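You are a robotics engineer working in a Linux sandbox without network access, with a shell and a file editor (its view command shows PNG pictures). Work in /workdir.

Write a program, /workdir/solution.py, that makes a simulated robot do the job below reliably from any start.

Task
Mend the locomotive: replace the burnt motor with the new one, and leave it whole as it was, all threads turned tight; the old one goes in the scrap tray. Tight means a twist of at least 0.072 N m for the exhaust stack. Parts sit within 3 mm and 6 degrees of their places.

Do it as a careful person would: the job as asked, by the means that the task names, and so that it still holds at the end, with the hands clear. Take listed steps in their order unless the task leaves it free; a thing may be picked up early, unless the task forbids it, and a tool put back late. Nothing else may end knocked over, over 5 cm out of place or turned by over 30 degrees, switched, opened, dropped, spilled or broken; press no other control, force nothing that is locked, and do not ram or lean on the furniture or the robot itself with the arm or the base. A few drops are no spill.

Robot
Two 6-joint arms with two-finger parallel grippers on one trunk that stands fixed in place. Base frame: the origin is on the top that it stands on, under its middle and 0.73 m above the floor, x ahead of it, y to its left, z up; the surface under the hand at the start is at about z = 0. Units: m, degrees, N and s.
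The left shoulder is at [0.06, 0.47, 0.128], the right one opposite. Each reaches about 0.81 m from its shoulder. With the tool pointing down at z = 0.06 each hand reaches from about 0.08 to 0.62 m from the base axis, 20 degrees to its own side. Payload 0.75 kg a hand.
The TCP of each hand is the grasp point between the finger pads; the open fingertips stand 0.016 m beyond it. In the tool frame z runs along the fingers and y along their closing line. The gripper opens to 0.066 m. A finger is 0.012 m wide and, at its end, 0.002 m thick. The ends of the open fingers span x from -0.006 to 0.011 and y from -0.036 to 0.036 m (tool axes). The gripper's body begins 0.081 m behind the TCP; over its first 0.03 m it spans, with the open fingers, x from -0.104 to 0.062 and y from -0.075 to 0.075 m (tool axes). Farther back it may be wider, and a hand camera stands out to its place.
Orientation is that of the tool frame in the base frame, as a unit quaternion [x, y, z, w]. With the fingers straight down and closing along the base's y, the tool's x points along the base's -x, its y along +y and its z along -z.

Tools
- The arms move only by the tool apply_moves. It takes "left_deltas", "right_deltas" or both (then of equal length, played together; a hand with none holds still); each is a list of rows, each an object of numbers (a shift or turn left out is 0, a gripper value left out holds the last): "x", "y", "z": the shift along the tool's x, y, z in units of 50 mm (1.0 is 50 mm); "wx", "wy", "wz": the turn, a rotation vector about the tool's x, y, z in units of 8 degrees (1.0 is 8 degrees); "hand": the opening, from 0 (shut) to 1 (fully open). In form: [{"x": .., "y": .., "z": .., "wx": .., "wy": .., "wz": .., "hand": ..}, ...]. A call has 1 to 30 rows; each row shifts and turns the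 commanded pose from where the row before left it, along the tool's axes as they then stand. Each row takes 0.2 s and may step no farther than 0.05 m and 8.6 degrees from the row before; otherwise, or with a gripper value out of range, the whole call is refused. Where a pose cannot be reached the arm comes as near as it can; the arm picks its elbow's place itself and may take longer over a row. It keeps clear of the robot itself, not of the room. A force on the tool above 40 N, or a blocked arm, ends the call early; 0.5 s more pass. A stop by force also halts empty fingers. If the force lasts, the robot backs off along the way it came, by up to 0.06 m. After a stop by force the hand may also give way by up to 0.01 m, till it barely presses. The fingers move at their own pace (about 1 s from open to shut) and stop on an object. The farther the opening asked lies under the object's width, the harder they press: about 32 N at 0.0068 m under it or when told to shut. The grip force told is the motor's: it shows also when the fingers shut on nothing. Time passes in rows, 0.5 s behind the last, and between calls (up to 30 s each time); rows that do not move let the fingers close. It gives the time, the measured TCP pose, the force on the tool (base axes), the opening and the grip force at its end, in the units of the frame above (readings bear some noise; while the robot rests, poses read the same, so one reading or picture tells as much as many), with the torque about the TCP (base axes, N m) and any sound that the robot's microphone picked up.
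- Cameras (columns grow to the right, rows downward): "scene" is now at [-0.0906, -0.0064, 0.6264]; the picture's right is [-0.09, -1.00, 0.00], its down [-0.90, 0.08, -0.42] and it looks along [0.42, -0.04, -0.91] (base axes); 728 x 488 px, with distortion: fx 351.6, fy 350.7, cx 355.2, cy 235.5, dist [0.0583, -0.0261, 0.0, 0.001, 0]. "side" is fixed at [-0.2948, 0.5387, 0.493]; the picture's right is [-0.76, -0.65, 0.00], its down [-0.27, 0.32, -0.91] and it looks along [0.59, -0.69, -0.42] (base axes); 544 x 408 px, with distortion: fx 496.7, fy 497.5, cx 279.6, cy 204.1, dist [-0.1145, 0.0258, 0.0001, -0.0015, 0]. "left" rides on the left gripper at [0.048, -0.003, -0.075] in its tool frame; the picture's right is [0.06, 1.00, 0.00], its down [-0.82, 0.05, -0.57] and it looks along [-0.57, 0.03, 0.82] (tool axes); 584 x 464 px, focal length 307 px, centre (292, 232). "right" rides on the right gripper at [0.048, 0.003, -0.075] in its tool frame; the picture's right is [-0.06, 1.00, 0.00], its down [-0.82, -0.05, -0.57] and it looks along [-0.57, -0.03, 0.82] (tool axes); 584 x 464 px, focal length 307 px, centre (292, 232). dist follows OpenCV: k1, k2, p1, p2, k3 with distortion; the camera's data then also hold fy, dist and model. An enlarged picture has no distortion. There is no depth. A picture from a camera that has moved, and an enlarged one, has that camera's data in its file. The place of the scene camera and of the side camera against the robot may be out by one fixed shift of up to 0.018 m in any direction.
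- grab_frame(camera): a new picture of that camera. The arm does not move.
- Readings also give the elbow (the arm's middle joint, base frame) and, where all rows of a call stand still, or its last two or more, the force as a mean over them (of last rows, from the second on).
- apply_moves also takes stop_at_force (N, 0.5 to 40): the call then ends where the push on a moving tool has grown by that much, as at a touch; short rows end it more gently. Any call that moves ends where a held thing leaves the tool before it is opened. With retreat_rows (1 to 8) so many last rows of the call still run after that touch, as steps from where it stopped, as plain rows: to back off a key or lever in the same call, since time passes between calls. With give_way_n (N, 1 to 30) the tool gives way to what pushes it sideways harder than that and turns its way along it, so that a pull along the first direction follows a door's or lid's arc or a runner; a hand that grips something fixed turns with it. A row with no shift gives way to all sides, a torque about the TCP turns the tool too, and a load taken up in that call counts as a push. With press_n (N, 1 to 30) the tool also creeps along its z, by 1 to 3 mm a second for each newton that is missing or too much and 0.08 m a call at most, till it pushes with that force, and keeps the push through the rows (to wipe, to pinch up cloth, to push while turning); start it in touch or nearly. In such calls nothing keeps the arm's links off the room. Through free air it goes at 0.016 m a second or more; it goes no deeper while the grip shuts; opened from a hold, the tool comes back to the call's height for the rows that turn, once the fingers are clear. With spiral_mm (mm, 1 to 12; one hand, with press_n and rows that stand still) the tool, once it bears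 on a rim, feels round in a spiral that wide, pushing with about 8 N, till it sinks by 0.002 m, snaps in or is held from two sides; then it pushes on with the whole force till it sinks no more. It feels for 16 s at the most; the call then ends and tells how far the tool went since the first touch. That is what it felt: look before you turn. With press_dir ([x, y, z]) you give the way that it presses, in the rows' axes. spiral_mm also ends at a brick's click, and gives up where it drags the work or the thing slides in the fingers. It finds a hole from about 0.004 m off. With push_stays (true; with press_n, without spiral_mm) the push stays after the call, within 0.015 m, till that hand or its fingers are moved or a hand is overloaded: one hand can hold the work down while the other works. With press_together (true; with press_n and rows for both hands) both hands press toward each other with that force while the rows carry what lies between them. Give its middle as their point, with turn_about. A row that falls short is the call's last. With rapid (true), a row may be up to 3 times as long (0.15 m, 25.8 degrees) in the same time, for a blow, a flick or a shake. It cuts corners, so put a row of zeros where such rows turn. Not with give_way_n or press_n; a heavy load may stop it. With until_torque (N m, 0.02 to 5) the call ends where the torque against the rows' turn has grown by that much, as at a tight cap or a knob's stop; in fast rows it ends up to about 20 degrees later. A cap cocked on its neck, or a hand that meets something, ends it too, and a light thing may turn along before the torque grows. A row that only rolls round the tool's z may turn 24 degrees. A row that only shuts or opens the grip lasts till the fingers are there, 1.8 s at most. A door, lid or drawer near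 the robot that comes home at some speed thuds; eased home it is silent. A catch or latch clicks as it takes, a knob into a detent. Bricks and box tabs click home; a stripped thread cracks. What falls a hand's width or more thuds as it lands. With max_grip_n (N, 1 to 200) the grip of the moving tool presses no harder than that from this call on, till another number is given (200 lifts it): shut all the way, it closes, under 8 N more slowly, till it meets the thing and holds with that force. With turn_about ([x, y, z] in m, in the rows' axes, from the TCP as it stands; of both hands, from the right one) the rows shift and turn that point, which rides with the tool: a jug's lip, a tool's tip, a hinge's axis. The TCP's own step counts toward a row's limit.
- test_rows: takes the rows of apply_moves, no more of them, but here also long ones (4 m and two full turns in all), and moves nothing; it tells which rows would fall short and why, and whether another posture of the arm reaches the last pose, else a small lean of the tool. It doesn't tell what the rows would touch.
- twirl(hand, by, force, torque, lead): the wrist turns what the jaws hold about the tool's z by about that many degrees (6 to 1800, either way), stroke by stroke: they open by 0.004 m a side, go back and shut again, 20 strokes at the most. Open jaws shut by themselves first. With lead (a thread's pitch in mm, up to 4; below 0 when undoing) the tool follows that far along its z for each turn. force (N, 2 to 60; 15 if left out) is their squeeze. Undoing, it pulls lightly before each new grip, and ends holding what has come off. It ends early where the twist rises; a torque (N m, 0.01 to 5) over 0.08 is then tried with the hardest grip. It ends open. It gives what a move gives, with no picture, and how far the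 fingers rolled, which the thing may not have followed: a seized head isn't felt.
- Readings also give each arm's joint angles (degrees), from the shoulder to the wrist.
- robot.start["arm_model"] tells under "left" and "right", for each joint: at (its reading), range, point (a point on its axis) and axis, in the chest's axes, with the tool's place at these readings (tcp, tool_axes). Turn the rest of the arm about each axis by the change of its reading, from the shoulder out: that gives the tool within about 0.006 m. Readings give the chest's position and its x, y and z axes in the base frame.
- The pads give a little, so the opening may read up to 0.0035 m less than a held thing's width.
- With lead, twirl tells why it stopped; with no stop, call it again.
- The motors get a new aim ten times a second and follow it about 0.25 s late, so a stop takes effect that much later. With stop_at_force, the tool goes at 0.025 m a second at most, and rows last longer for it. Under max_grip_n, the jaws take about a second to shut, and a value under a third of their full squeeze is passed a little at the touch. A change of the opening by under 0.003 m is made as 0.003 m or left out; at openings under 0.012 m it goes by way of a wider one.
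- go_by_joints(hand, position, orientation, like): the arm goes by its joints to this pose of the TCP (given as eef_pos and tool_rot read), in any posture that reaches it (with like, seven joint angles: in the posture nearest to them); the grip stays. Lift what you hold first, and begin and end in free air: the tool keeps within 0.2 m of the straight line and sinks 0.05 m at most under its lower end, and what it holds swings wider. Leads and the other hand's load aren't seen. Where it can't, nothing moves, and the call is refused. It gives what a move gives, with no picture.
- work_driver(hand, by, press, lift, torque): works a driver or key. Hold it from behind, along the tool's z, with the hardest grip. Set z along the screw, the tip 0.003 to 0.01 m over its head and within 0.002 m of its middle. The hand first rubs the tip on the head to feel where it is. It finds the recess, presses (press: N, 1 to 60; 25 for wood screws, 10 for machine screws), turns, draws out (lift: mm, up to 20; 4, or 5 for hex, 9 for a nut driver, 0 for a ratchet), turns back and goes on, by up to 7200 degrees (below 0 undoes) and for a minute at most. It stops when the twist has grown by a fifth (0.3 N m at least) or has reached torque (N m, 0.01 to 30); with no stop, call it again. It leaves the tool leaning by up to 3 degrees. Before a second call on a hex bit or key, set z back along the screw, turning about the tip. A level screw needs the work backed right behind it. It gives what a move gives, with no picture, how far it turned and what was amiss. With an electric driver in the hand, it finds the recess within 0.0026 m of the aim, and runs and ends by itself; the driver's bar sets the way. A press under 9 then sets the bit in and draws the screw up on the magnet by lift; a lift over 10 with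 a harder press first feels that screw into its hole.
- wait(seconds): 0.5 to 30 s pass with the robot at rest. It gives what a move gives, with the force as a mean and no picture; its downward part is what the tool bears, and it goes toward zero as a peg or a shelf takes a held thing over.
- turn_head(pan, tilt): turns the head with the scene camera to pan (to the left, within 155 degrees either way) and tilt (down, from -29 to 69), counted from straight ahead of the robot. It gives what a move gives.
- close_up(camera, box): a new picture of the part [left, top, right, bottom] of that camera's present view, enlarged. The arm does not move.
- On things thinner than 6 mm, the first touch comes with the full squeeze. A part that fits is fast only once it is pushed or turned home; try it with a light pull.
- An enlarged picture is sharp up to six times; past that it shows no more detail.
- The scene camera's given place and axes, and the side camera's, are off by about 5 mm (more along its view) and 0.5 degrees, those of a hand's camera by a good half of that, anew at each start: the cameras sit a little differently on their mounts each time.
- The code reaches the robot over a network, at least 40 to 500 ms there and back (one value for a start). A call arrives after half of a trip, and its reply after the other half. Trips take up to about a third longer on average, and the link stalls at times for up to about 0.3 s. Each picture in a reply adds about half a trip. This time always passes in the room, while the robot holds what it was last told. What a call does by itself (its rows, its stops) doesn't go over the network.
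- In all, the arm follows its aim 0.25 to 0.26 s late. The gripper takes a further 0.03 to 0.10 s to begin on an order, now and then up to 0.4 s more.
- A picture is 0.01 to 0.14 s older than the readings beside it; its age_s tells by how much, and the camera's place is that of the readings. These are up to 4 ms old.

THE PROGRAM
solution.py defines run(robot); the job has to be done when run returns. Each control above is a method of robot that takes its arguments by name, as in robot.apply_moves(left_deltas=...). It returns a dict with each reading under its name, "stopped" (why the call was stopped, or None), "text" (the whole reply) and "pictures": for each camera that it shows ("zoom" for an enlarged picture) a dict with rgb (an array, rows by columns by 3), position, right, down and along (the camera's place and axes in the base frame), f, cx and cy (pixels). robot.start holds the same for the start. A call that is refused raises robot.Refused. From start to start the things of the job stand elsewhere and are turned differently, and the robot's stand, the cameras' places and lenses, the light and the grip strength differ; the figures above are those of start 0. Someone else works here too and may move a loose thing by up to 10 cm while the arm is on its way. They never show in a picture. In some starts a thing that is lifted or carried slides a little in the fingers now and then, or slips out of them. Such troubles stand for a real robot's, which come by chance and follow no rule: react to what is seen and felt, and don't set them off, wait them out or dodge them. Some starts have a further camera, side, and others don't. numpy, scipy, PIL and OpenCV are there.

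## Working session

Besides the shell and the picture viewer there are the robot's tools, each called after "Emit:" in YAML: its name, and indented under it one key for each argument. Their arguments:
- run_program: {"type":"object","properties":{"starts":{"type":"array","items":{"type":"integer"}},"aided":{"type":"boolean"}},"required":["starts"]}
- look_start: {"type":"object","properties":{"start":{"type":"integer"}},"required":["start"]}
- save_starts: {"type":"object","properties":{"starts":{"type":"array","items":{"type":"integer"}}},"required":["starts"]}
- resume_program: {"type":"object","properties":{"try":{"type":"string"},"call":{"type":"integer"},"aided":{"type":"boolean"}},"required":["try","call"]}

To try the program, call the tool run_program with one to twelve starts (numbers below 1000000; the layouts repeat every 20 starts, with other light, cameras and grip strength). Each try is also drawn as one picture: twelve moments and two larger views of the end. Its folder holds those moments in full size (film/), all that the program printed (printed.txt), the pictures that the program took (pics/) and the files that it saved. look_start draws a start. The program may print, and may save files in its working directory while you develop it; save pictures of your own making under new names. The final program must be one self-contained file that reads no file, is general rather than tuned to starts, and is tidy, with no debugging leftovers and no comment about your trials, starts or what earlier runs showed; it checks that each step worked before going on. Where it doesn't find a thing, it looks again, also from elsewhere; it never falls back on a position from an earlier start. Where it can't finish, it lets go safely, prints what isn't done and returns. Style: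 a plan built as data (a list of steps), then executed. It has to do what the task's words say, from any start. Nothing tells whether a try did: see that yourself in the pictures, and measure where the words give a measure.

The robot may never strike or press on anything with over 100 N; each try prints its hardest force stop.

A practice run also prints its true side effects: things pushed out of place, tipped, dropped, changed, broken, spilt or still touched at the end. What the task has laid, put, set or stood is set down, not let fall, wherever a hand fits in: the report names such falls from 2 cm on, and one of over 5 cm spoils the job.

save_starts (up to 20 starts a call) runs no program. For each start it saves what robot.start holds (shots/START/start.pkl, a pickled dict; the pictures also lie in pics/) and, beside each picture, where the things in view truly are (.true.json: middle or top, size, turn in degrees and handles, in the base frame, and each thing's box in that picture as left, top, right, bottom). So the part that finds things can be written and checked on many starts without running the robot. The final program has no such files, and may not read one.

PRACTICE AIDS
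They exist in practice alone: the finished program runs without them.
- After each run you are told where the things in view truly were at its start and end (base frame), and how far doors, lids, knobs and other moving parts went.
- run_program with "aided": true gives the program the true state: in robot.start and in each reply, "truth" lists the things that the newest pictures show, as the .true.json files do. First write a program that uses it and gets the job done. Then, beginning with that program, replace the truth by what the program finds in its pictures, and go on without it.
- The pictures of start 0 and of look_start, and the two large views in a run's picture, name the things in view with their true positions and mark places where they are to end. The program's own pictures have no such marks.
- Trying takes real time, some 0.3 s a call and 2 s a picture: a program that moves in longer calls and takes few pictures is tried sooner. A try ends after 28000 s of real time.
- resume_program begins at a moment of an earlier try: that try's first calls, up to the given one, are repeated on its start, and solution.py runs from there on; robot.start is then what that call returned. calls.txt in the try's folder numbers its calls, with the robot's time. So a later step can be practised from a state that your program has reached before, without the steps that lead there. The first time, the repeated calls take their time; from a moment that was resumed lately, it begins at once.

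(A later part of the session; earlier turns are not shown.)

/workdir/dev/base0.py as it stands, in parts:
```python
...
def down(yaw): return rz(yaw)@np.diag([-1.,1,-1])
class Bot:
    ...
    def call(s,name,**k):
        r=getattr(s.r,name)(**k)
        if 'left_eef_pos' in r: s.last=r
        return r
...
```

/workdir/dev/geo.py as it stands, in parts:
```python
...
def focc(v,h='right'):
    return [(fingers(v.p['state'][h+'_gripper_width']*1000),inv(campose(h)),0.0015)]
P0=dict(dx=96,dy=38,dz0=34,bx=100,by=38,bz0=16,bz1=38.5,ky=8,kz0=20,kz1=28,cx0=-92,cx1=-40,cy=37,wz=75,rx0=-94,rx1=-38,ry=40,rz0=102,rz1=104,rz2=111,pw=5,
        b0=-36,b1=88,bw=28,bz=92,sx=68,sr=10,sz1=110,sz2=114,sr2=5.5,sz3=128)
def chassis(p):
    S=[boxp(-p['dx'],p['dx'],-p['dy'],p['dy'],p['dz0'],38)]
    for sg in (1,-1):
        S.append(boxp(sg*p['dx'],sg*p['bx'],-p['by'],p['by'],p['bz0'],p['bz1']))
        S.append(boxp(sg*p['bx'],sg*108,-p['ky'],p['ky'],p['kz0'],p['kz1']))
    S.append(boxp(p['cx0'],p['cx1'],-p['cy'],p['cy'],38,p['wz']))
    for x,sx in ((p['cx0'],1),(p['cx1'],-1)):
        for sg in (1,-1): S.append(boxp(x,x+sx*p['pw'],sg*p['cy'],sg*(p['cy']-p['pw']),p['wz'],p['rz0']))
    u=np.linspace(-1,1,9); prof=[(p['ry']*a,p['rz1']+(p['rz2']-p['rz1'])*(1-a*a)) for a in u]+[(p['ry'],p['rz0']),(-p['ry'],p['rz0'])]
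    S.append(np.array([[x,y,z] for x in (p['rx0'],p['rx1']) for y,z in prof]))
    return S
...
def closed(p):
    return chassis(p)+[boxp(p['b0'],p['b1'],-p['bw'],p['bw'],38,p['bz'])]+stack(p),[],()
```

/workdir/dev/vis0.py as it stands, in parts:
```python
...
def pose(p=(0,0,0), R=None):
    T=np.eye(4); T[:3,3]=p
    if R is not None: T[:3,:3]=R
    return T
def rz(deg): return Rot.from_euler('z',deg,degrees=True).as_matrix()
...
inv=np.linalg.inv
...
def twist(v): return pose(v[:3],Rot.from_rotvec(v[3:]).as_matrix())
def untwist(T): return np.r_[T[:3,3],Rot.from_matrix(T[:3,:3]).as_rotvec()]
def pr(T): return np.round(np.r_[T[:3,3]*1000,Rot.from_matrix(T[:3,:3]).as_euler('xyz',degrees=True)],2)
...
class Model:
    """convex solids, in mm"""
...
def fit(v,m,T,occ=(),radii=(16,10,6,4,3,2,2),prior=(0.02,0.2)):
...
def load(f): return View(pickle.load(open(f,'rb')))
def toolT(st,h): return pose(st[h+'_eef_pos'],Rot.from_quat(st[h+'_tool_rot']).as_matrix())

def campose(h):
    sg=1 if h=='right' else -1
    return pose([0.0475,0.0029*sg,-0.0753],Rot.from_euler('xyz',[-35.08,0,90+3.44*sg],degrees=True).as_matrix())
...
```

View /workdir/pics/v.png

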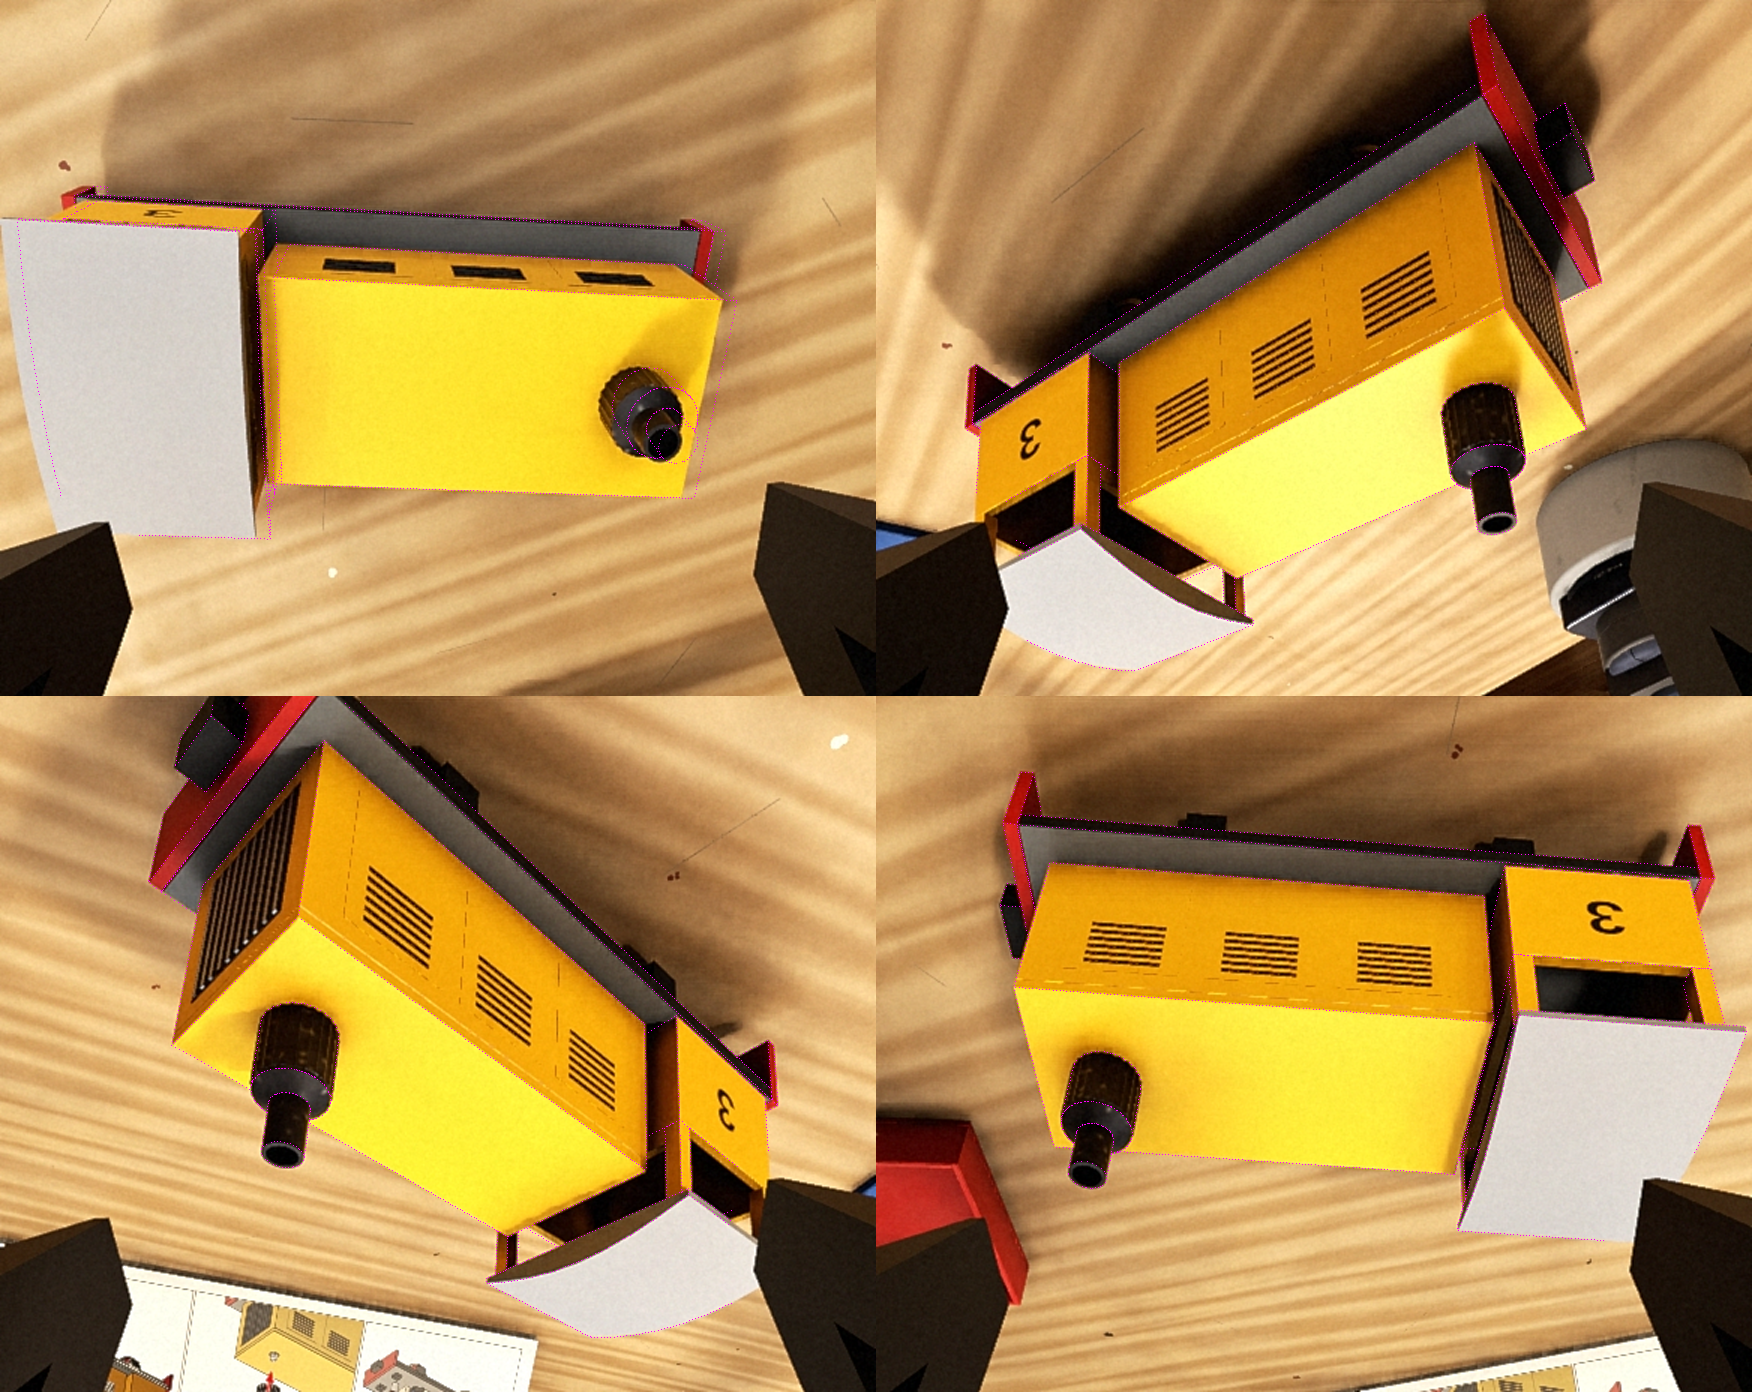

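```bash
cd /workdir/dev; export OMP_NUM_THREADS=1 OPENBLAS_NUM_THREADS=1; python3 - <<'E'
s=open('geo.py').read()
s=s.replace("def chassis(p):","P0.update(dx=95,dz0=33.5,bx=99,bz0=12,bz1=38,ky=9,kz0=20,kz1=31,wz=76.5,rx0=-95,rx1=-39,sr=9.7,sz1=111,sz2=114.3,sr2=5)\ndef chassis(p):")
open('geo.py','w').write(s)
E
cat > t7.py <<'E'
from geo import *
import glob
p,vs=pickle.load(open('ext.pkl','rb')); m=Model(*closed(P0))
TL=pose([0.234,-0.039,0],rz(-114))
E=TL@inv(vs[-1]['T'])@inv(vs[-1]['v'].T)
for f in sorted(glob.glob('../runs/003_start12/m*.pkl')):
    v=load(f); T=inv(E@v.T)@TL
    T,g,r=fit(v,m,T,focc(v),radii=(8,6,4,3,2,2))
    E=TL@inv(T)@inv(v.T); Tt=toolT(v.p['state'],'right')
    print(f[-7:-4],round(g,2),pr(inv(Tt)@E@Tt),v.p['state']['right_joint angles'])
E
python3 t7.py
```

```text
m00 0.97 [ 0.37 -7.69  0.89  0.6   1.93 -3.37] [68.5, 9.1, 0.0, 83.8, 0.0, 87.1, 2.2]
m01 0.95 [ 0.44 -7.71  1.02  0.67  1.86 -3.38] [68.5, 9.1, 0.0, 84.5, 0.0, 87.0, 2.2]
m02 0.95 [ 0.69 -7.64  1.16  0.7   1.88 -3.35] [68.5, 9.1, 0.0, 84.9, 0.1, 86.9, 2.2]
m03 0.94 [ 0.38 -7.66  1.14  0.74  1.89 -3.35] [68.5, 9.1, 0.0, 85.4, 0.1, 86.8, 2.2]
m04 0.94 [ 0.41 -7.68  1.18  0.72  1.88 -3.35] [68.5, 9.0, 0.0, 85.4, 0.1, 86.7, 2.2]
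m05 0.95 [ 0.28 -7.53  0.85  0.74  1.91 -3.34] [68.5, 9.0, 0.0, 85.2, 0.1, 86.7, 2.2]
m06 0.95 [ 0.58 -7.69  1.03  0.65  1.86 -3.37] [68.5, 9.0, 0.0, 84.8, 0.1, 86.7, 2.2]
m07 0.96 [ 0.56 -7.64  0.91  0.6   1.86 -3.36] [68.5, 9.0, 0.0, 84.3, 0.1, 86.7, 2.2]
m08 0.96 [ 0.43 -7.83  0.95  0.65  1.97 -3.4 ] [68.7, 9.0, 0.0, 84.2, 0.1, 86.7, 2.4]
m09 0.95 [ 0.36 -7.42  1.21  0.87  1.84 -3.36] [69.0, 9.1, 0.0, 84.1, 0.1, 86.8, 2.7]
m10 0.94 [ 0.73 -7.61  1.12  0.82  1.85 -3.36] [69.3, 9.1, 0.0, 84.0, 0.1, 86.8, 2.9]
m11 0.95 [ 0.46 -7.26  0.86  0.89  1.91 -3.39] [69.6, 9.1, 0.0, 83.9, 0.1, 86.9, 3.2]
m12 0.95 [ 0.22 -7.27  0.79  0.89  1.98 -3.38] [69.6, 9.2, 0.0, 83.9, 0.1, 86.9, 3.3]
m13 0.95 [ 0.48 -7.49  1.35  0.84  1.8  -3.36] [69.4, 9.2, 0.0, 83.9, 0.1, 86.9, 3.1]
m14 0.95 [ 0.57 -7.53  1.3   0.83  1.81 -3.37] [69.1, 9.2, 0.0, 83.9, 0.1, 86.9, 2.7]
m15 0.94 [ 0.26 -7.59  1.04  0.76  1.9  -3.38] [68.9, 9.2, 0.0, 83.8, 0.1, 86.9, 2.5]
m16 0.91 [ 0.25 -7.56  1.31  0.71  1.87 -3.37] [68.7, 9.2, 0.0, 83.8, 0.1, 86.9, 2.4]
m17 0.96 [ 0.   -7.59  0.87  0.7   1.99 -3.4 ] [68.7, 9.2, 0.0, 83.9, 0.1, 86.6, 2.4]
m18 0.95 [ 0.62 -7.89  0.9   0.61  1.93 -3.38] [68.7, 9.3, 0.0, 84.6, 0.1, 86.1, 2.4]
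m19 0.96 [ 0.41 -7.71  1.11  0.64  1.83 -3.38] [68.7, 9.3, 0.0, 85.0, 0.1, 85.7, 2.4]
m20 0.95 [ 0.4  -7.53  1.17  0.72  1.83 -3.4 ] [68.7, 9.3, 0.0, 85.0, 0.1, 85.7, 2.4]
m21 0.97 [ 0.26 -7.61  0.89  0.63  1.88 -3.39] [68.7, 9.3, 0.0, 84.8, 0.1, 86.0, 2.4]
m22 0.95 [ 0.4  -7.77  0.96  0.63  1.88 -3.37] [68.7, 9.3, 0.0, 84.6, 0.1, 86.3, 2.4]
m23 0.96 [ 0.23 -7.61  0.96  0.64  1.91 -3.4 ] [68.7, 9.3, 0.0, 84.2, 0.1, 86.6, 2.4]
m24 0.96 [ 0.52 -7.92  1.02  0.66  1.87 -3.4 ] [68.8, 9.3, 0.0, 84.2, -0.5, 86.7, 2.5]
m25 0.92 [ 0.3  -7.69  1.03  0.74  1.95 -3.4 ] [69.4, 9.4, 0.0, 84.1, -1.7, 86.7, 3.1]
m26 0.94 [ 0.29 -7.38  1.58  0.92  1.78 -3.37] [70.0, 9.4, 0.0, 84.1, -2.9, 86.7, 4.3]
m27 0.95 [ 0.12 -7.77  1.27  0.86  1.85 -3.4 ] [69.8, 9.4, 0.0, 84.1, -2.1, 86.8, 3.6]
m28 0.95 [ 0.47 -7.52  1.22  0.83  1.85 -3.4 ] [69.5, 9.4, 0.0, 84.0, -1.4, 86.8, 3.2]
m29 0.95 [ 0.51 -7.65  0.83  0.65  1.91 -3.39] [68.7, 9.3, 0.0, 84.0, 0.1, 86.7, 2.3]
m30 0.95 [ 0.49 -7.66  0.89  0.69  1.94 -3.37] [68.7, 9.4, 0.0, 83.7, 0.2, 87.4, 2.3]
m31 0.94 [ 0.32 -7.7   0.87  0.76  1.88 -3.34] [68.6, 10.2, 0.0, 82.4, 0.2, 89.1, 2.3]
m32 0.94 [ 0.57 -7.64  0.87  0.73  1.86 -3.32] [68.6, 10.5, 0.0, 82.0, 0.2, 89.8, 2.3]
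m33 0.96 [ 0.43 -7.71  0.91  0.72  1.88 -3.33] [68.6, 10.5, 0.0, 81.9, 0.1, 89.6, 2.3]
m34 0.96 [ 0.23 -7.86  0.79  0.63  1.93 -3.36] [68.6, 10.6, 0.0, 82.6, 0.1, 88.4, 2.3]
m35 0.97 [ 0.29 -7.55  0.85  0.59  1.92 -3.35] [68.6, 10.5, 0.0, 83.5, 0.1, 87.3, 2.3]
m36 0.97 [ 0.21 -7.69  0.95  0.69  1.9  -3.38] [68.6, 10.5, 0.0, 83.6, 0.1, 87.2, 3.4]
m37 0.95 [ 0.14 -7.75  0.92  0.72  1.87 -3.39] [68.6, 10.4, 0.0, 83.6, 0.1, 87.2, 4.0]
m38 0.93 [-0.05 -7.82  1.05  0.8   1.9  -3.39] [68.6, 10.4, 0.0, 83.6, 0.1, 87.2, 5.3]
m39 0.93 [-0.02 -7.82  1.    0.76  1.86 -3.42] [68.6, 10.4, 0.0, 83.6, 0.1, 87.2, 4.6]
m40 0.94 [ 0.07 -7.87  1.18  0.65  1.89 -3.38] [68.6, 10.3, 0.0, 83.6, 0.1, 87.1, 3.8]
m41 0.94 [ 0.26 -7.92  1.03  0.6   1.92 -3.39] [68.6, 10.3, 0.0, 83.8, 0.1, 86.8, 2.7]
```

```bash
cd /workdir/dev; cat > kin0.py <<'E'
inv=np.linalg.inv
class Kin:
    def __init__(s,start,h):
        m=start['arm_model'][h]; s.idx=[0,1,3,4,5,6]; o=np.array([0,0,0.128])
        s.at=np.radians(m['at'])[s.idx]; s.P=np.array(m['point'])[s.idx]+o; s.A=np.array(m['axis'])[s.idx]; s.A/=np.linalg.norm(s.A,axis=1)[:,None]
        s.T0=pose(np.array(m['tcp'])+o,Rot.from_matrix(np.array(m['tool_axes']).T).as_matrix())
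    def fk(s,q,jac=False):
        T=np.eye(4); Rs=Rot.from_rotvec(s.A*(q-s.at)[:,None]).as_matrix(); ax=[];pt=[]
        for R,p,a in zip(Rs,s.P,s.A):
            ax.append(T[:3,:3]@a); pt.append(T[:3,:3]@p+T[:3,3]); T=T@pose(p-R@p,R)
        T=T@s.T0
        if not jac: return T
        ax=np.array(ax); return T,np.vstack([np.cross(ax,T[:3,3]-np.array(pt)).T,ax.T])
    def ik(s,B,q):
        q=np.array(q,float)
        for i in range(30):
            T,J=s.fk(q,True); e=np.r_[B[:3,3]-T[:3,3],Rot.from_matrix(B[:3,:3]@T[:3,:3].T).as_rotvec()]
            if np.abs(e).max()<1e-6: break
            dq=np.linalg.solve(J.T@J+1e-6*np.eye(6),J.T@e); q+=dq*min(1,0.4/np.abs(dq).max())
        return q
E
cat > e3.py <<'E'
def run(robot):
    b=Bot(robot); h='right'; K=Kin(robot.start,h); cmd=b.T(h); log=[]
    rng=np.random.default_rng(1)
    def send(B,tag,n=None):
        nonlocal cmd
        rows=b.rows(cmd,B,n=n); b.call('apply_moves',right_deltas=rows); cmd=B
        log.append((tag,B,{k:v for k,v in b.last.items() if k!='pictures'}))
    q=np.radians(b.last[h+'_joint angles'])[K.idx]
    for p,yaw in (([0.25,-0.3,0.22],30),([0.22,-0.08,0.2],80),([0.3,-0.02,0.19],110)):
        B=pose(p,down(yaw)); send(B,'go'); q=K.ik(B,q)
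        for k in range(10):
            sg=rng.choice([-1,1],6) if k%2==0 else -sg
            send(K.fk(q+np.radians(2.0)*sg*[1,1,1,1,1,1]),'j',n=[2,2,6,6,12,12,4,4,1,1][k])
            if k in(3,7):
                b.call('wait',seconds=3); log.append(('w',cmd,{k:v for k,v in b.last.items() if k!='pictures'}))
    pickle.dump(({k:v for k,v in robot.start.items() if k!='pictures'},log),open('log.pkl','wb'))
E
cat base0.py kin0.py e3.py > ../solution.py
```

```text
(no output)
```

Emit:
run_program:
  starts: [12,1,7,18]
  aided: true

```text
start 12: the program crashed; ended at 25 s after 13 calls; force stops 0; side effects: none; picture: runs/005_start12/film.png
truly, at the start (base frame, m): diesel locomotive middle [0.234, -0.039, 0.056], turned -114.0 degrees; new motor middle [0.306, 0.227, 0.017], turned -90.0 degrees; engine bonnet middle [0.223, -0.063, 0.065], turned -114.0 degrees; exhaust stack middle [0.206, -0.101, 0.11], turned -114.0 degrees; scrap tray top [0.294, -0.304, 0.004], turned -112.0 degrees; scrap tray middle [0.294, -0.304, 0.013], turned -112.0 degrees; motor rest middle [0.306, 0.22, 0.005], turned -90.0 degrees; locomotive leaflet middle [0.624, -0.107, 0.133], turned -88.0 degrees
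truly, at the end (base frame, m): diesel locomotive middle [0.234, -0.039, 0.056], turned -114.0 degrees; new motor middle [0.306, 0.227, 0.017], turned -90.0 degrees; engine bonnet middle [0.223, -0.063, 0.065], turned -114.0 degrees; exhaust stack middle [0.206, -0.101, 0.11], turned -114.0 degrees; scrap tray top [0.294, -0.304, 0.004], turned -112.0 degrees; scrap tray middle [0.294, -0.304, 0.013], turned -112.0 degrees; motor rest middle [0.306, 0.22, 0.005], turned -90.0 degrees; locomotive leaflet middle [0.624, -0.107, 0.133], turned -88.0 degrees
Traceback (most recent call last):
  File "solution.py", line 99, in run
    send(K.fk(q+np.radians(2.0)*sg*[1,1,1,1,1,1]),'j',n=[2,2,6,6,12,12,4,4,1,1][k])
    ~~~~^^^^^^^^^^^^^^^^^^^^^^^^^^^^^^^^^^^^^^^^^^^^^^^^^^^^^^^^^^^^^^^^^^^^^^^^^^^
  File "solution.py", line 92, in send
    rows=b.rows(cmd,B,n=n); b.call('apply_moves',right_deltas=rows); cmd=B
                            ~~~~~~^^^^^^^^^^^^^^^^^^^^^^^^^^^^^^^^^
  File "solution.py", line 16, in call
    r=getattr(s.r,name)(**k)
Refused: row 1 steps farther than a row can; nothing moved

start 1: the program crashed; ended at 24 s after 13 calls; force stops 0; side effects: none; picture: runs/005_start1/film.png
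truly, at the start (base frame, m): diesel locomotive middle [0.16, -0.055, 0.056], turned -84.0 degrees; new motor middle [0.256, 0.227, 0.017], turned -90.0 degrees; engine bonnet middle [0.163, -0.081, 0.065], turned -84.0 degrees; exhaust stack middle [0.167, -0.123, 0.11], turned -84.0 degrees; scrap tray top [0.254, -0.305, 0.004], turned -88.0 degrees; motor rest middle [0.256, 0.22, 0.005], turned -90.0 degrees; scrap tray middle [0.254, -0.305, 0.013], turned -88.0 degrees
truly, at the end (base frame, m): diesel locomotive middle [0.16, -0.055, 0.056], turned -84.0 degrees; new motor middle [0.256, 0.227, 0.017], turned -90.0 degrees; engine bonnet middle [0.163, -0.081, 0.065], turned -84.0 degrees; exhaust stack middle [0.167, -0.123, 0.11], turned -84.0 degrees; scrap tray top [0.254, -0.305, 0.004], turned -88.0 degrees; scrap tray middle [0.254, -0.305, 0.013], turned -88.0 degrees; motor rest middle [0.256, 0.22, 0.005], turned -90.0 degrees; locomotive leaflet middle [0.56, -0.139, 0.133], turned -85.0 degrees
Traceback (most recent call last):
  File "solution.py", line 99, in run
    send(K.fk(q+np.radians(2.0)*sg*[1,1,1,1,1,1]),'j',n=[2,2,6,6,12,12,4,4,1,1][k])
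    ~~~~^^^^^^^^^^^^^^^^^^^^^^^^^^^^^^^^^^^^^^^^^^^^^^^^^^^^^^^^^^^^^^^^^^^^^^^^^^^
  File "solution.py", line 92, in send
    rows=b.rows(cmd,B,n=n); b.call('apply_moves',right_deltas=rows); cmd=B
                            ~~~~~~^^^^^^^^^^^^^^^^^^^^^^^^^^^^^^^^^
  File "solution.py", line 16, in call
    r=getattr(s.r,name)(**k)
Refused: row 1 steps farther than a row can; nothing moved

start 7: the program crashed; ended at 28 s after 13 calls; force stops 0; side effects: none; picture: runs/005_start7/film.png
truly, at the start (base frame, m): diesel locomotive middle [0.221, -0.056, 0.056], turned -119.0 degrees; new motor middle [0.206, 0.227, 0.017], turned -90.0 degrees; engine bonnet middle [0.209, -0.079, 0.065], turned -119.0 degrees; exhaust stack middle [0.188, -0.115, 0.11], turned -119.0 degrees; scrap tray top [0.259, -0.351, 0.004], turned -89.0 degrees; scrap tray middle [0.259, -0.351, 0.013], turned -89.0 degrees; motor rest middle [0.206, 0.22, 0.005], turned -90.0 degrees
truly, at the end (base frame, m): diesel locomotive middle [0.221, -0.056, 0.056], turned -119.0 degrees; new motor middle [0.206, 0.227, 0.017], turned -90.0 degrees; engine bonnet middle [0.209, -0.079, 0.065], turned -119.0 degrees; exhaust stack middle [0.188, -0.115, 0.11], turned -119.0 degrees; scrap tray top [0.259, -0.351, 0.004], turned -89.0 degrees; scrap tray middle [0.259, -0.351, 0.013], turned -89.0 degrees; locomotive leaflet middle [0.483, -0.008, 0.133], turned -92.0 degrees; motor rest middle [0.206, 0.22, 0.005], turned -90.0 degrees
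Traceback (most recent call last):
  File "solution.py", line 99, in run
    send(K.fk(q+np.radians(2.0)*sg*[1,1,1,1,1,1]),'j',n=[2,2,6,6,12,12,4,4,1,1][k])
    ~~~~^^^^^^^^^^^^^^^^^^^^^^^^^^^^^^^^^^^^^^^^^^^^^^^^^^^^^^^^^^^^^^^^^^^^^^^^^^^
  File "solution.py", line 92, in send
    rows=b.rows(cmd,B,n=n); b.call('apply_moves',right_deltas=rows); cmd=B
                            ~~~~~~^^^^^^^^^^^^^^^^^^^^^^^^^^^^^^^^^
  File "solution.py", line 16, in call
    r=getattr(s.r,name)(**k)
Refused: row 1 steps farther than a row can; nothing moved

start 18: the program crashed; ended at 27 s after 13 calls; force stops 0; side effects: none; picture: runs/005_start18/film.png
truly, at the start (base frame, m): diesel locomotive middle [0.261, -0.096, 0.056], turned -38.0 degrees; new motor middle [0.306, 0.227, 0.017], turned -90.0 degrees; engine bonnet middle [0.281, -0.112, 0.065], turned -38.0 degrees; exhaust stack middle [0.314, -0.138, 0.11], turned -38.0 degrees; scrap tray top [0.345, -0.348, 0.004], turned -107.0 degrees; scrap tray middle [0.345, -0.348, 0.013], turned -107.0 degrees; motor rest middle [0.306, 0.22, 0.005], turned -90.0 degrees
truly, at the end (base frame, m): diesel locomotive middle [0.261, -0.096, 0.056], turned -38.0 degrees; new motor middle [0.306, 0.227, 0.017], turned -90.0 degrees; engine bonnet middle [0.281, -0.112, 0.065], turned -38.0 degrees; exhaust stack middle [0.314, -0.138, 0.11], turned -38.0 degrees; scrap tray top [0.345, -0.348, 0.004], turned -107.0 degrees; scrap tray middle [0.345, -0.348, 0.013], turned -107.0 degrees; motor rest middle [0.306, 0.22, 0.005], turned -90.0 degrees; locomotive leaflet middle [0.572, -0.045, 0.133], turned -90.0 degrees
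Traceback (most recent call last):
  File "solution.py", line 99, in run
    send(K.fk(q+np.radians(2.0)*sg*[1,1,1,1,1,1]),'j',n=[2,2,6,6,12,12,4,4,1,1][k])
    ~~~~^^^^^^^^^^^^^^^^^^^^^^^^^^^^^^^^^^^^^^^^^^^^^^^^^^^^^^^^^^^^^^^^^^^^^^^^^^^
  File "solution.py", line 92, in send
    rows=b.rows(cmd,B,n=n); b.call('apply_moves',right_deltas=rows); cmd=B
                            ~~~~~~^^^^^^^^^^^^^^^^^^^^^^^^^^^^^^^^^
  File "solution.py", line 16, in call
    r=getattr(s.r,name)(**k)
Refused: row 1 steps farther than a row can; nothing moved
```

```bash
cd /workdir/dev; sed -i 's/n=\[2,2,6,6,12,12,4,4,1,1\]/n=[2,2,6,6,12,12,4,4,2,2]/' e3.py; cat base0.py kin0.py e3.py > ../solution.py
```

```text
(no output)
```

Emit:
run_program:
  starts: [12,7,18]
  aided: true

```text
start 12: the program ran to its end; ended at 78 s after 39 calls; force stops 0; side effects: none; picture: runs/006_start12/film.png
truly, at the start (base frame, m): diesel locomotive middle [0.234, -0.039, 0.056], turned -114.0 degrees; new motor middle [0.306, 0.227, 0.017], turned -90.0 degrees; engine bonnet middle [0.223, -0.063, 0.065], turned -114.0 degrees; exhaust stack middle [0.206, -0.101, 0.11], turned -114.0 degrees; scrap tray top [0.294, -0.304, 0.004], turned -112.0 degrees; scrap tray middle [0.294, -0.304, 0.013], turned -112.0 degrees; motor rest middle [0.306, 0.22, 0.005], turned -90.0 degrees; locomotive leaflet middle [0.624, -0.107, 0.133], turned -88.0 degrees
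truly, at the end (base frame, m): diesel locomotive middle [0.234, -0.039, 0.056], turned -114.0 degrees; new motor middle [0.306, 0.227, 0.017], turned -90.0 degrees; engine bonnet middle [0.223, -0.063, 0.065], turned -114.0 degrees; exhaust stack middle [0.206, -0.101, 0.11], turned -114.0 degrees; scrap tray top [0.294, -0.304, 0.004], turned -112.0 degrees; motor rest middle [0.306, 0.22, 0.005], turned -90.0 degrees; scrap tray middle [0.294, -0.304, 0.013], turned -112.0 degrees; locomotive leaflet middle [0.624, -0.107, 0.133], turned -88.0 degrees

start 7: the program ran to its end; ended at 86 s after 39 calls; force stops 0; side effects: none; picture: runs/006_start7/film.png
truly, at the start (base frame, m): diesel locomotive middle [0.221, -0.056, 0.056], turned -119.0 degrees; new motor middle [0.206, 0.227, 0.017], turned -90.0 degrees; engine bonnet middle [0.209, -0.079, 0.065], turned -119.0 degrees; exhaust stack middle [0.188, -0.115, 0.11], turned -119.0 degrees; scrap tray top [0.259, -0.351, 0.004], turned -89.0 degrees; scrap tray middle [0.259, -0.351, 0.013], turned -89.0 degrees; motor rest middle [0.206, 0.22, 0.005], turned -90.0 degrees
truly, at the end (base frame, m): diesel locomotive middle [0.221, -0.056, 0.056], turned -119.0 degrees; new motor middle [0.206, 0.227, 0.017], turned -90.0 degrees; engine bonnet middle [0.209, -0.079, 0.065], turned -119.0 degrees; exhaust stack middle [0.188, -0.115, 0.11], turned -119.0 degrees; scrap tray top [0.259, -0.351, 0.004], turned -89.0 degrees; locomotive leaflet middle [0.483, -0.008, 0.133], turned -92.0 degrees; motor rest middle [0.206, 0.22, 0.005], turned -90.0 degrees; scrap tray middle [0.259, -0.351, 0.013], turned -89.0 degrees

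start 18: the program ran to its end; ended at 84 s after 39 calls; force stops 0; side effects: none; picture: runs/006_start18/film.png
truly, at the start (base frame, m): diesel locomotive middle [0.261, -0.096, 0.056], turned -38.0 degrees; new motor middle [0.306, 0.227, 0.017], turned -90.0 degrees; engine bonnet middle [0.281, -0.112, 0.065], turned -38.0 degrees; exhaust stack middle [0.314, -0.138, 0.11], turned -38.0 degrees; scrap tray top [0.345, -0.348, 0.004], turned -107.0 degrees; scrap tray middle [0.345, -0.348, 0.013], turned -107.0 degrees; motor rest middle [0.306, 0.22, 0.005], turned -90.0 degrees
truly, at the end (base frame, m): diesel locomotive middle [0.261, -0.096, 0.056], turned -38.0 degrees; new motor middle [0.306, 0.227, 0.017], turned -90.0 degrees; engine bonnet middle [0.281, -0.112, 0.065], turned -38.0 degrees; exhaust stack middle [0.314, -0.138, 0.11], turned -38.0 degrees; scrap tray top [0.345, -0.348, 0.004], turned -107.0 degrees; motor rest middle [0.306, 0.22, 0.005], turned -90.0 degrees; locomotive leaflet middle [0.572, -0.045, 0.133], turned -90.0 degrees; scrap tray middle [0.345, -0.348, 0.013], turned -107.0 degrees
```

```bash
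cd /workdir/dev; cat > t8.py <<'E'
from vis0 import *
import glob
exec(open('kin0.py').read())
np.set_printoptions(precision=2)
for f in sorted(glob.glob('../runs/006*/log.pkl')):
    st,log=pickle.load(open(f,'rb')); h='right'; K=Kin(st,h); Es=[];Ts=[];print(f)
    qp=np.radians(st[h+'_joint angles'])[K.idx]; S=[]
    for tag,B,r in log:
        q0=np.radians(r[h+'_joint angles'])[K.idx]; q=K.ik(toolT(r,h),q0); qc=K.ik(B,q0); T,J=K.fk(q,True)
        tau=J.T@np.r_[r[h+'_ft_force'],r[h+'_torque']]
        if '12' in f: print(tag,'dir',np.sign(np.round(np.degrees(q-qp),0)).astype(int),'lag',np.degrees(qc-q),'tau',tau,'ikerr',np.abs(np.degrees(q-q0)).max().round(2))
        Es.append(np.degrees(qc-q)); Ts.append(tau); S.append(np.sign(q-qp)*(abs(q-qp)>0.005)); qp=q
    Es=np.array(Es);Ts=np.array(Ts);S=np.array(S)
    for j in range(6):
        a=np.polyfit(Es[:,j],Ts[:,j],1); print(j,'kp',a.round(2),'res deg',(np.std(Ts[:,j]-np.polyval(a,Es[:,j]))/abs(a[0])).round(2),'lag+',Es[S[:,j]>0,j].mean().round(2),Es[S[:,j]>0,j].std().round(2),'lag-',Es[S[:,j]<0,j].mean().round(2),Es[S[:,j]<0,j].std().round(2))
E
python3 t8.py
```

```text
../runs/006_start12/log.pkl
go dir [ 1 -1  1  0 -1 -1] lag [-0.05 -0.74  0.04 -0.06  0.09 -0.51] tau [-0.25  0.02 -1.94 -0.13 -1.13  0.04] ikerr 0.11
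j dir [-1  0  1  1 -1 -1] lag [-0.28  0.82  0.12  0.18 -0.11 -0.23] tau [ 0.16 -0.61 -0.75  0.08  0.3   0.01] ikerr 0.07
j dir [ 1 -1 -1 -1  1  1] lag [ 0.13 -0.86 -0.82 -0.02  0.43 -0.08] tau [-0.05  1.15  0.71  0.   -0.73 -0.02] ikerr 0.07
j dir [ 0  1  0  0  0 -1] lag [-0.02  0.96 -0.6   0.04  0.35 -0.23] tau [-0.27  0.3   1.88 -0.16  0.91  0.03] ikerr 0.09
j dir [-1 -1  1  1 -1  1] lag [-0.56 -1.09  0.52  0.32 -0.44 -0.12] tau [-0.01  0.19 -2.34 -0.   -1.27  0.01] ikerr 0.12
w dir [0 0 0 0 0 0] lag [-0.23 -0.93  0.25  0.16 -0.13 -0.11] tau [ 0.06  0.05 -1.96  0.04 -1.04  0.01] ikerr 0.09
j dir [ 0  1 -1 -1  1  0] lag [ 0.    0.97 -0.66 -0.26  0.56 -0.13] tau [0.02 0.28 2.3  0.15 0.89 0.01] ikerr 0.11
j dir [ 1 -1  1  1 -1 -1] lag [-0.09 -1.08  0.44  0.47 -0.32 -0.76] tau [-0.17  0.14 -2.49 -0.14 -1.33  0.05] ikerr 0.06
j dir [-1  0  0  0  1  1] lag [-0.41 -0.7   0.1   0.18  0.57 -0.23] tau [ 0.15  0.18 -2.45  0.18 -1.97  0.01] ikerr 0.05
j dir [ 1  1 -1 -1 -1 -1] lag [ 0.17  0.76 -0.56 -0.19 -0.41 -0.31] tau [-0.36  0.2   2.26 -0.16  1.6   0.02] ikerr 0.15
w dir [0 0 0 0 0 0] lag [ 0.08  0.77 -0.41 -0.14 -0.22 -0.3 ] tau [-0.02  0.47  2.06  0.12  1.18  0.05] ikerr 0.06
j dir [ 0 -1  0  1  0  0] lag [-0.12 -0.78 -0.31  0.5  -0.03 -0.33] tau [-0.33  0.56 -0.69 -0.29 -0.55 -0.03] ikerr 0.09
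j dir [-1  1  1 -1  1  1] lag [-0.42  0.89  0.22 -0.09  0.57 -0.14] tau [ 0.11 -0.9  -1.21  0.2  -0.39  0.01] ikerr 0.04
go dir [ 1  1 -1  1 -1 -1] lag [ 0.21  0.59 -0.71  0.57  0.47 -0.36] tau [-0.2   0.88  3.18 -0.15  1.77  0.03] ikerr 0.08
j dir [-1  0  1 -1 -1 -1] lag [-0.23 -1.62  0.11  0.41 -0.01 -0.44] tau [ 0.24 -0.27 -3.2   0.11 -2.08  0.03] ikerr 0.06
j dir [ 1  1 -1  1  1  1] lag [ 0.18  0.51 -0.51  0.62  0.28 -0.02] tau [ 0.07  1.14  3.23 -0.11  1.68 -0.04] ikerr 0.09
j dir [ 0 -1  1 -1 -1  0] lag [-0.03 -2.04  0.62  0.36 -0.6  -0.23] tau [ 0.04 -0.09 -3.17  0.   -2.14 -0.02] ikerr 0.06
j dir [-1  1 -1  1  1 -1] lag [-0.29  0.54 -0.53  0.74  0.44 -0.25] tau [0.24 0.97 3.3  0.06 1.8  0.07] ikerr 0.09
w dir [0 0 0 0 0 0] lag [-0.23  0.5  -0.41  0.64  0.41 -0.18] tau [-0.38  0.29  2.33 -0.25  1.48  0.01] ikerr 0.08
j dir [ 0 -1  0 -1 -1  1] lag [-0.08 -1.95  0.02  0.37 -0.53  0.21] tau [ 0.29  1.05 -0.71  0.14 -0.9  -0.03] ikerr 0.15
j dir [ 1  1  1  1  1 -1] lag [ 0.24  0.42  0.45  0.46  0.23 -0.36] tau [-0.04 -1.3  -0.82 -0.04 -0.15  0.03] ikerr 0.07
j dir [ 0  0 -1  0 -1  1] lag [ 0.17  0.15 -0.14  0.37 -0.7   0.42] tau [-0.04  0.6   2.65 -0.09  1.98 -0.  ] ikerr 0.16
j dir [-1 -1  1 -1  1 -1] lag [-0.32 -1.96  0.71  0.24 -0.01 -0.28] tau [ 0.22 -0.2  -3.22  0.08 -2.57 -0.  ] ikerr 0.07
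w dir [0 0 0 0 0 0] lag [-0.24 -1.83  0.57  0.3  -0.15 -0.2 ] tau [ 0.06  0.18 -2.5   0.05 -2.2   0.02] ikerr 0.11
j dir [ 1  0  0  0 -1  1] lag [ 0.08 -1.82  0.39  0.47 -0.39  0.12] tau [ 0.17  0.02 -3.27  0.04 -2.26 -0.03] ikerr 0.07
j dir [-1  1 -1  1  1 -1] lag [-0.32  0.39 -0.21  0.58 -0.04 -0.37] tau [0.28 1.06 3.09 0.09 1.6  0.05] ikerr 0.07
go dir [-1  1 -1 -1  1 -1] lag [-0.34  0.24 -0.02  0.49 -0.04 -0.32] tau [0.27 1.86 3.95 0.18 2.8  0.02] ikerr 0.12
j dir [-1  1 -1 -1 -1  1] lag [-0.2  -0.31  0.97  0.15 -1.3   0.04] tau [ 0.27  1.45  3.76  0.25  3.29 -0.03] ikerr 0.24
j dir [ 1 -1  1  1  1 -1] lag [ 0.18 -2.24  0.48  0.76  0.33 -0.23] tau [ 0.27 -1.05 -3.91  0.07 -3.42  0.  ] ikerr 0.09
j dir [-1  1 -1  0  1  1] lag [-0.34 -0.07  0.39  0.59 -0.23  0.27] tau [ 0.08  1.64  3.86  0.04  2.91 -0.06] ikerr 0.13
j dir [ 1 -1  1 -1 -1 -1] lag [ 0.13 -2.57  0.99  0.29 -0.7  -0.35] tau [-0.32 -0.97 -4.21 -0.1  -3.56  0.01] ikerr 0.12
w dir [0 0 0 0 0 0] lag [ 0.01 -2.39  0.77  0.53 -0.57 -0.35] tau [ 0.04 -0.38 -3.11  0.05 -2.82  0.06] ikerr 0.07
j dir [-1  0  0  1  1  0] lag [-0.18 -1.99  0.39  0.51 -0.07  0.06] tau [ 0.31  0.83 -0.61  0.05 -1.26  0.01] ikerr 0.19
j dir [ 1  1 -1 -1 -1  1] lag [ 0.21 -0.02  0.21  0.11 -0.67  0.18] tau [-0.08  1.1   3.37  0.04  3.08 -0.04] ikerr 0.14
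j dir [-1 -1  0  1  1  0] lag [-0.26 -2.77  0.55  0.43 -0.17 -0.02] tau [ 0.3   2.42  0.94  0.04 -0.63 -0.02] ikerr 0.04
j dir [ 1  1  1 -1 -1 -1] lag [ 0.19  0.04  0.88  0.12 -0.57 -0.49] tau [-0.47 -1.94 -1.08 -0.19  0.2   0.05] ikerr 0.12
w dir [0 0 0 0 0 0] lag [ 0.12 -0.15  0.73  0.32 -0.48 -0.31] tau [ 0.12 -1.16 -0.95  0.08 -0.16 -0.03] ikerr 0.12
j dir [-1  0  1  0 -1  1] lag [-0.25 -0.08  0.12  0.43  0.05  0.22] tau [ 0.3  -1.44 -1.73  0.13 -0.73  0.02] ikerr 0.1
j dir [ 1 -1 -1  1  1 -1] lag [-0.05 -2.41 -0.05  0.9   0.13 -0.57] tau [-0.17  2.45  1.05 -0.13 -0.56  0.04] ikerr 0.12
0 kp [-0.46 -0.02] res deg 0.43 lag+ 0.12 0.11 lag- -0.31 0.1
1 kp [-0.07  0.25] res deg 15.24 lag+ 0.45 0.39 lag- -1.66 0.72
2 kp [-2.92  0.32] res deg 0.72 lag+ 0.41 0.29 lag- -0.14 0.5
3 kp [-0.08  0.04] res deg 1.51 lag+ 0.52 0.2 lag- 0.15 0.23
4 kp [-0.18 -0.18] res deg 10.35 lag+ 0.2 0.27 lag- -0.37 0.39
5 kp [-0.08 -0.01] res deg 0.29 lag+ 0.07 0.19 lag- -0.35 0.17
../runs/006_start18/log.pkl
0 kp [-0.21 -0.01] res deg 1.15 lag+ 0.09 0.2 lag- -0.2 0.18
1 kp [0.3  0.54] res deg 3.87 lag+ 0.1 0.42 lag- -1.82 0.76
2 kp [-2.92  1.05] res deg 0.71 lag+ 0.96 0.39 lag- -0.21 0.42
3 kp [-0.15  0.04] res deg 0.86 lag+ 0.57 0.2 lag- 0.2 0.18
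4 kp [0.43 0.  ] res deg 4.63 lag+ 0.08 0.25 lag- -0.54 0.3
5 kp [-0.05 -0.  ] res deg 0.57 lag+ 0.14 0.25 lag- -0.31 0.25
../runs/006_start7/log.pkl
0 kp [-0.13  0.01] res deg 1.75 lag+ 0.08 0.14 lag- -0.19 0.09
1 kp [-0.04  0.3 ] res deg 24.96 lag+ 0.22 0.38 lag- -1.81 0.66
2 kp [-3.03  0.89] res deg 0.73 lag+ 0.53 0.26 lag- -0.04 0.51
3 kp [-0.19  0.09] res deg 0.6 lag+ 0.68 0.18 lag- 0.18 0.23
4 kp [-0.77 -0.23] res deg 2.43 lag+ -0.03 0.27 lag- -0.55 0.3
5 kp [-0.03  0.01] res deg 0.99 lag+ 0.06 0.29 lag- -0.33 0.22
```

```bash
cd /workdir/dev; export OMP_NUM_THREADS=1 OPENBLAS_NUM_THREADS=1; cat > t9.py <<'E'
from geo import *
from scipy.optimize import least_squares
exec(open('kin0.py').read())
np.set_printoptions(precision=2)
p,vs=pickle.load(open('ext.pkl','rb')); m=Model(*closed(P0))
st=pickle.load(open('../shots/12/start.pkl','rb')); K=Kin(st,'right'); h='right'
obs=[]
rng=np.random.default_rng(0)
for o in vs:
    best=fit(o['v'],m,o['T'],o['occ'],radii=(4,3,2,2))
    k=0
    while best[1]<0.8 and k<60:
        k+=1
        r=fit(o['v'],m,o['T']@twist(np.r_[rng.normal(0,0.005,2),rng.normal(0,0.01),0,0,0]),o['occ'],radii=(14,10,6,4,3,2,2),prior=(0.01,0.03))
        if r[1]>best[1]: best=r
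    o['T']=best[0]
    s=o['v'].p['state']; q=K.ik(toolT(s,h),np.radians(s[h+'_joint angles'])[K.idx]); obs.append((q,best[0])); print(round(best[1],2),np.degrees(q),pr(inv(K.fk(q))@o['v'].T))
pickle.dump((p,vs),open('ext.pkl','wb'))
def grav(q):
    tau=np.zeros(6); T=np.eye(4); Rs=Rot.from_rotvec(K.A*(q-K.at)[:,None]).as_matrix(); ax=[];pt=[]
    for R,p,a in zip(Rs,K.P,K.A):
        ax.append(T[:3,:3]@a); pt.append(T[:3,:3]@p+T[:3,3]); T=T@pose(p-R@p,R)
    tcp=(T@K.T0)[:3,3]
    ms=[(2,0.8,(pt[1]+pt[2])/2),(3,0.7,(pt[2]+pt[4])/2),(6,0.9,pt[4]*0.55+tcp*0.45)]
    for n,mm,c in ms:
        for j in range(n): tau[j]+=ax[j]@np.cross(c-pt[j],[0,0,-9.81*mm])
    return tau
def res(x,pr_=False):
    TL=pose([0.234+x[0],-0.039+x[1],0],rz(-114+np.degrees(x[2]))); C=campose(h)@twist(x[3:9]); r=[]
    for q,T in obs:
        e=untwist(inv(TL)@K.fk(q+x[9:15]+x[15:21]*grav(q))@C@T); r+=[e/np.repeat([0.0004,0.002],3)]
        if pr_: print(e[:3]*1000,np.degrees(e[3:]))
    return np.concatenate(r+[x/np.r_[0.0005,0.0005,0.008,np.repeat([0.002,0.005],3),np.full(6,0.03),np.full(6,0.01)]])
s=least_squares(res,np.zeros(21)); res(s.x,True); x=s.x
print(x[:2]*1000,np.degrees(x[2]),pr(campose(h)@twist(x[3:9])),'off',np.degrees(x[9:15]),'sag',np.degrees(x[15:]),grav(obs[0][0]))
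E
python3 t9.py 2>&1 | grep -v -i warn
```

```text
0.97 [ 67.84  19.78  50.5    0.03 110.43  -1.57] [ 46.93   3.46 -75.36 -35.11  -0.01  93.33]
0.85 [ 65.96  21.87  47.31   0.04 111.78 -43.86] [ 47.08   2.88 -75.36 -35.16  -0.03  93.32]
0.82 [ 64.83  29.13  35.22  -0.03 116.47 -94.72] [ 47.2    2.83 -75.44 -35.11  -0.11  93.38]
0.93 [ 31.52   3.71  93.29  34.57  85.71 -92.24] [ 47.42   4.34 -75.22 -35.33  -0.19  93.79]
0.96 [ 65.31 -31.44 125.18   3.25  53.07  -5.84] [ 47.54   3.35 -75.74 -35.21   0.01  93.43]
0.97 [ 70.51  22.99  45.38   0.23 112.28  50.39] [ 48.11   3.28 -75.68 -35.22   0.09  93.49]
0.93 [104.4    0.3   97.22 -34.66  82.68  88.6 ] [ 47.81   2.91 -75.47 -35.14   0.04  93.47]
0.86 [ 71.64  29.37  34.76  -0.31 116.51  91.16] [ 47.78   3.03 -75.33 -35.04  -0.02  93.47]
0.91 [ 92.64  37.11  32.12 -25.83 118.99 101.13] [ 47.67   2.94 -75.4  -35.21   0.03  93.43]
0.96 [68.4   9.09 83.78  0.   87.17  2.19] [ 47.58   3.04 -75.5  -35.11   0.04  93.36]
[0.25 0.24 0.04] [ 0.07 -0.06 -0.09]
[ 0.25 -0.91 -0.48] [-0.51  0.05 -0.04]
[ 0.18 -0.16 -0.06] [ 0.08  0.38 -0.08]
[0.34 0.15 0.03] [-0.08  0.05  0.09]
[0.08 0.79 0.22] [ 0.08 -0.08 -0.13]
[ 0.55 -0.2  -0.46] [-0.19 -0.11  0.06]
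[-0.01 -0.33  0.36] [0.27 0.05 0.11]
[-0.38  0.42 -0.11] [-0.13  0.23  0.05]
[ 0.16 -0.43  0.02] [-0.07  0.13  0.03]
[-0.21  0.38 -0.02] [ 0.21  0.03 -0.07]
[-0.86 -1.68] -1.0857565631039514 [ 44.67   3.42 -76.02 -35.16  -0.18  93.35] off [-0.48  0.48  0.51 -0.69  1.66 -2.66] sag [-0.   -0.04 -0.14 -0.23 -0.17  0.  ] [ 0.    6.55  3.45 -0.   -0.01  0.  ]
```

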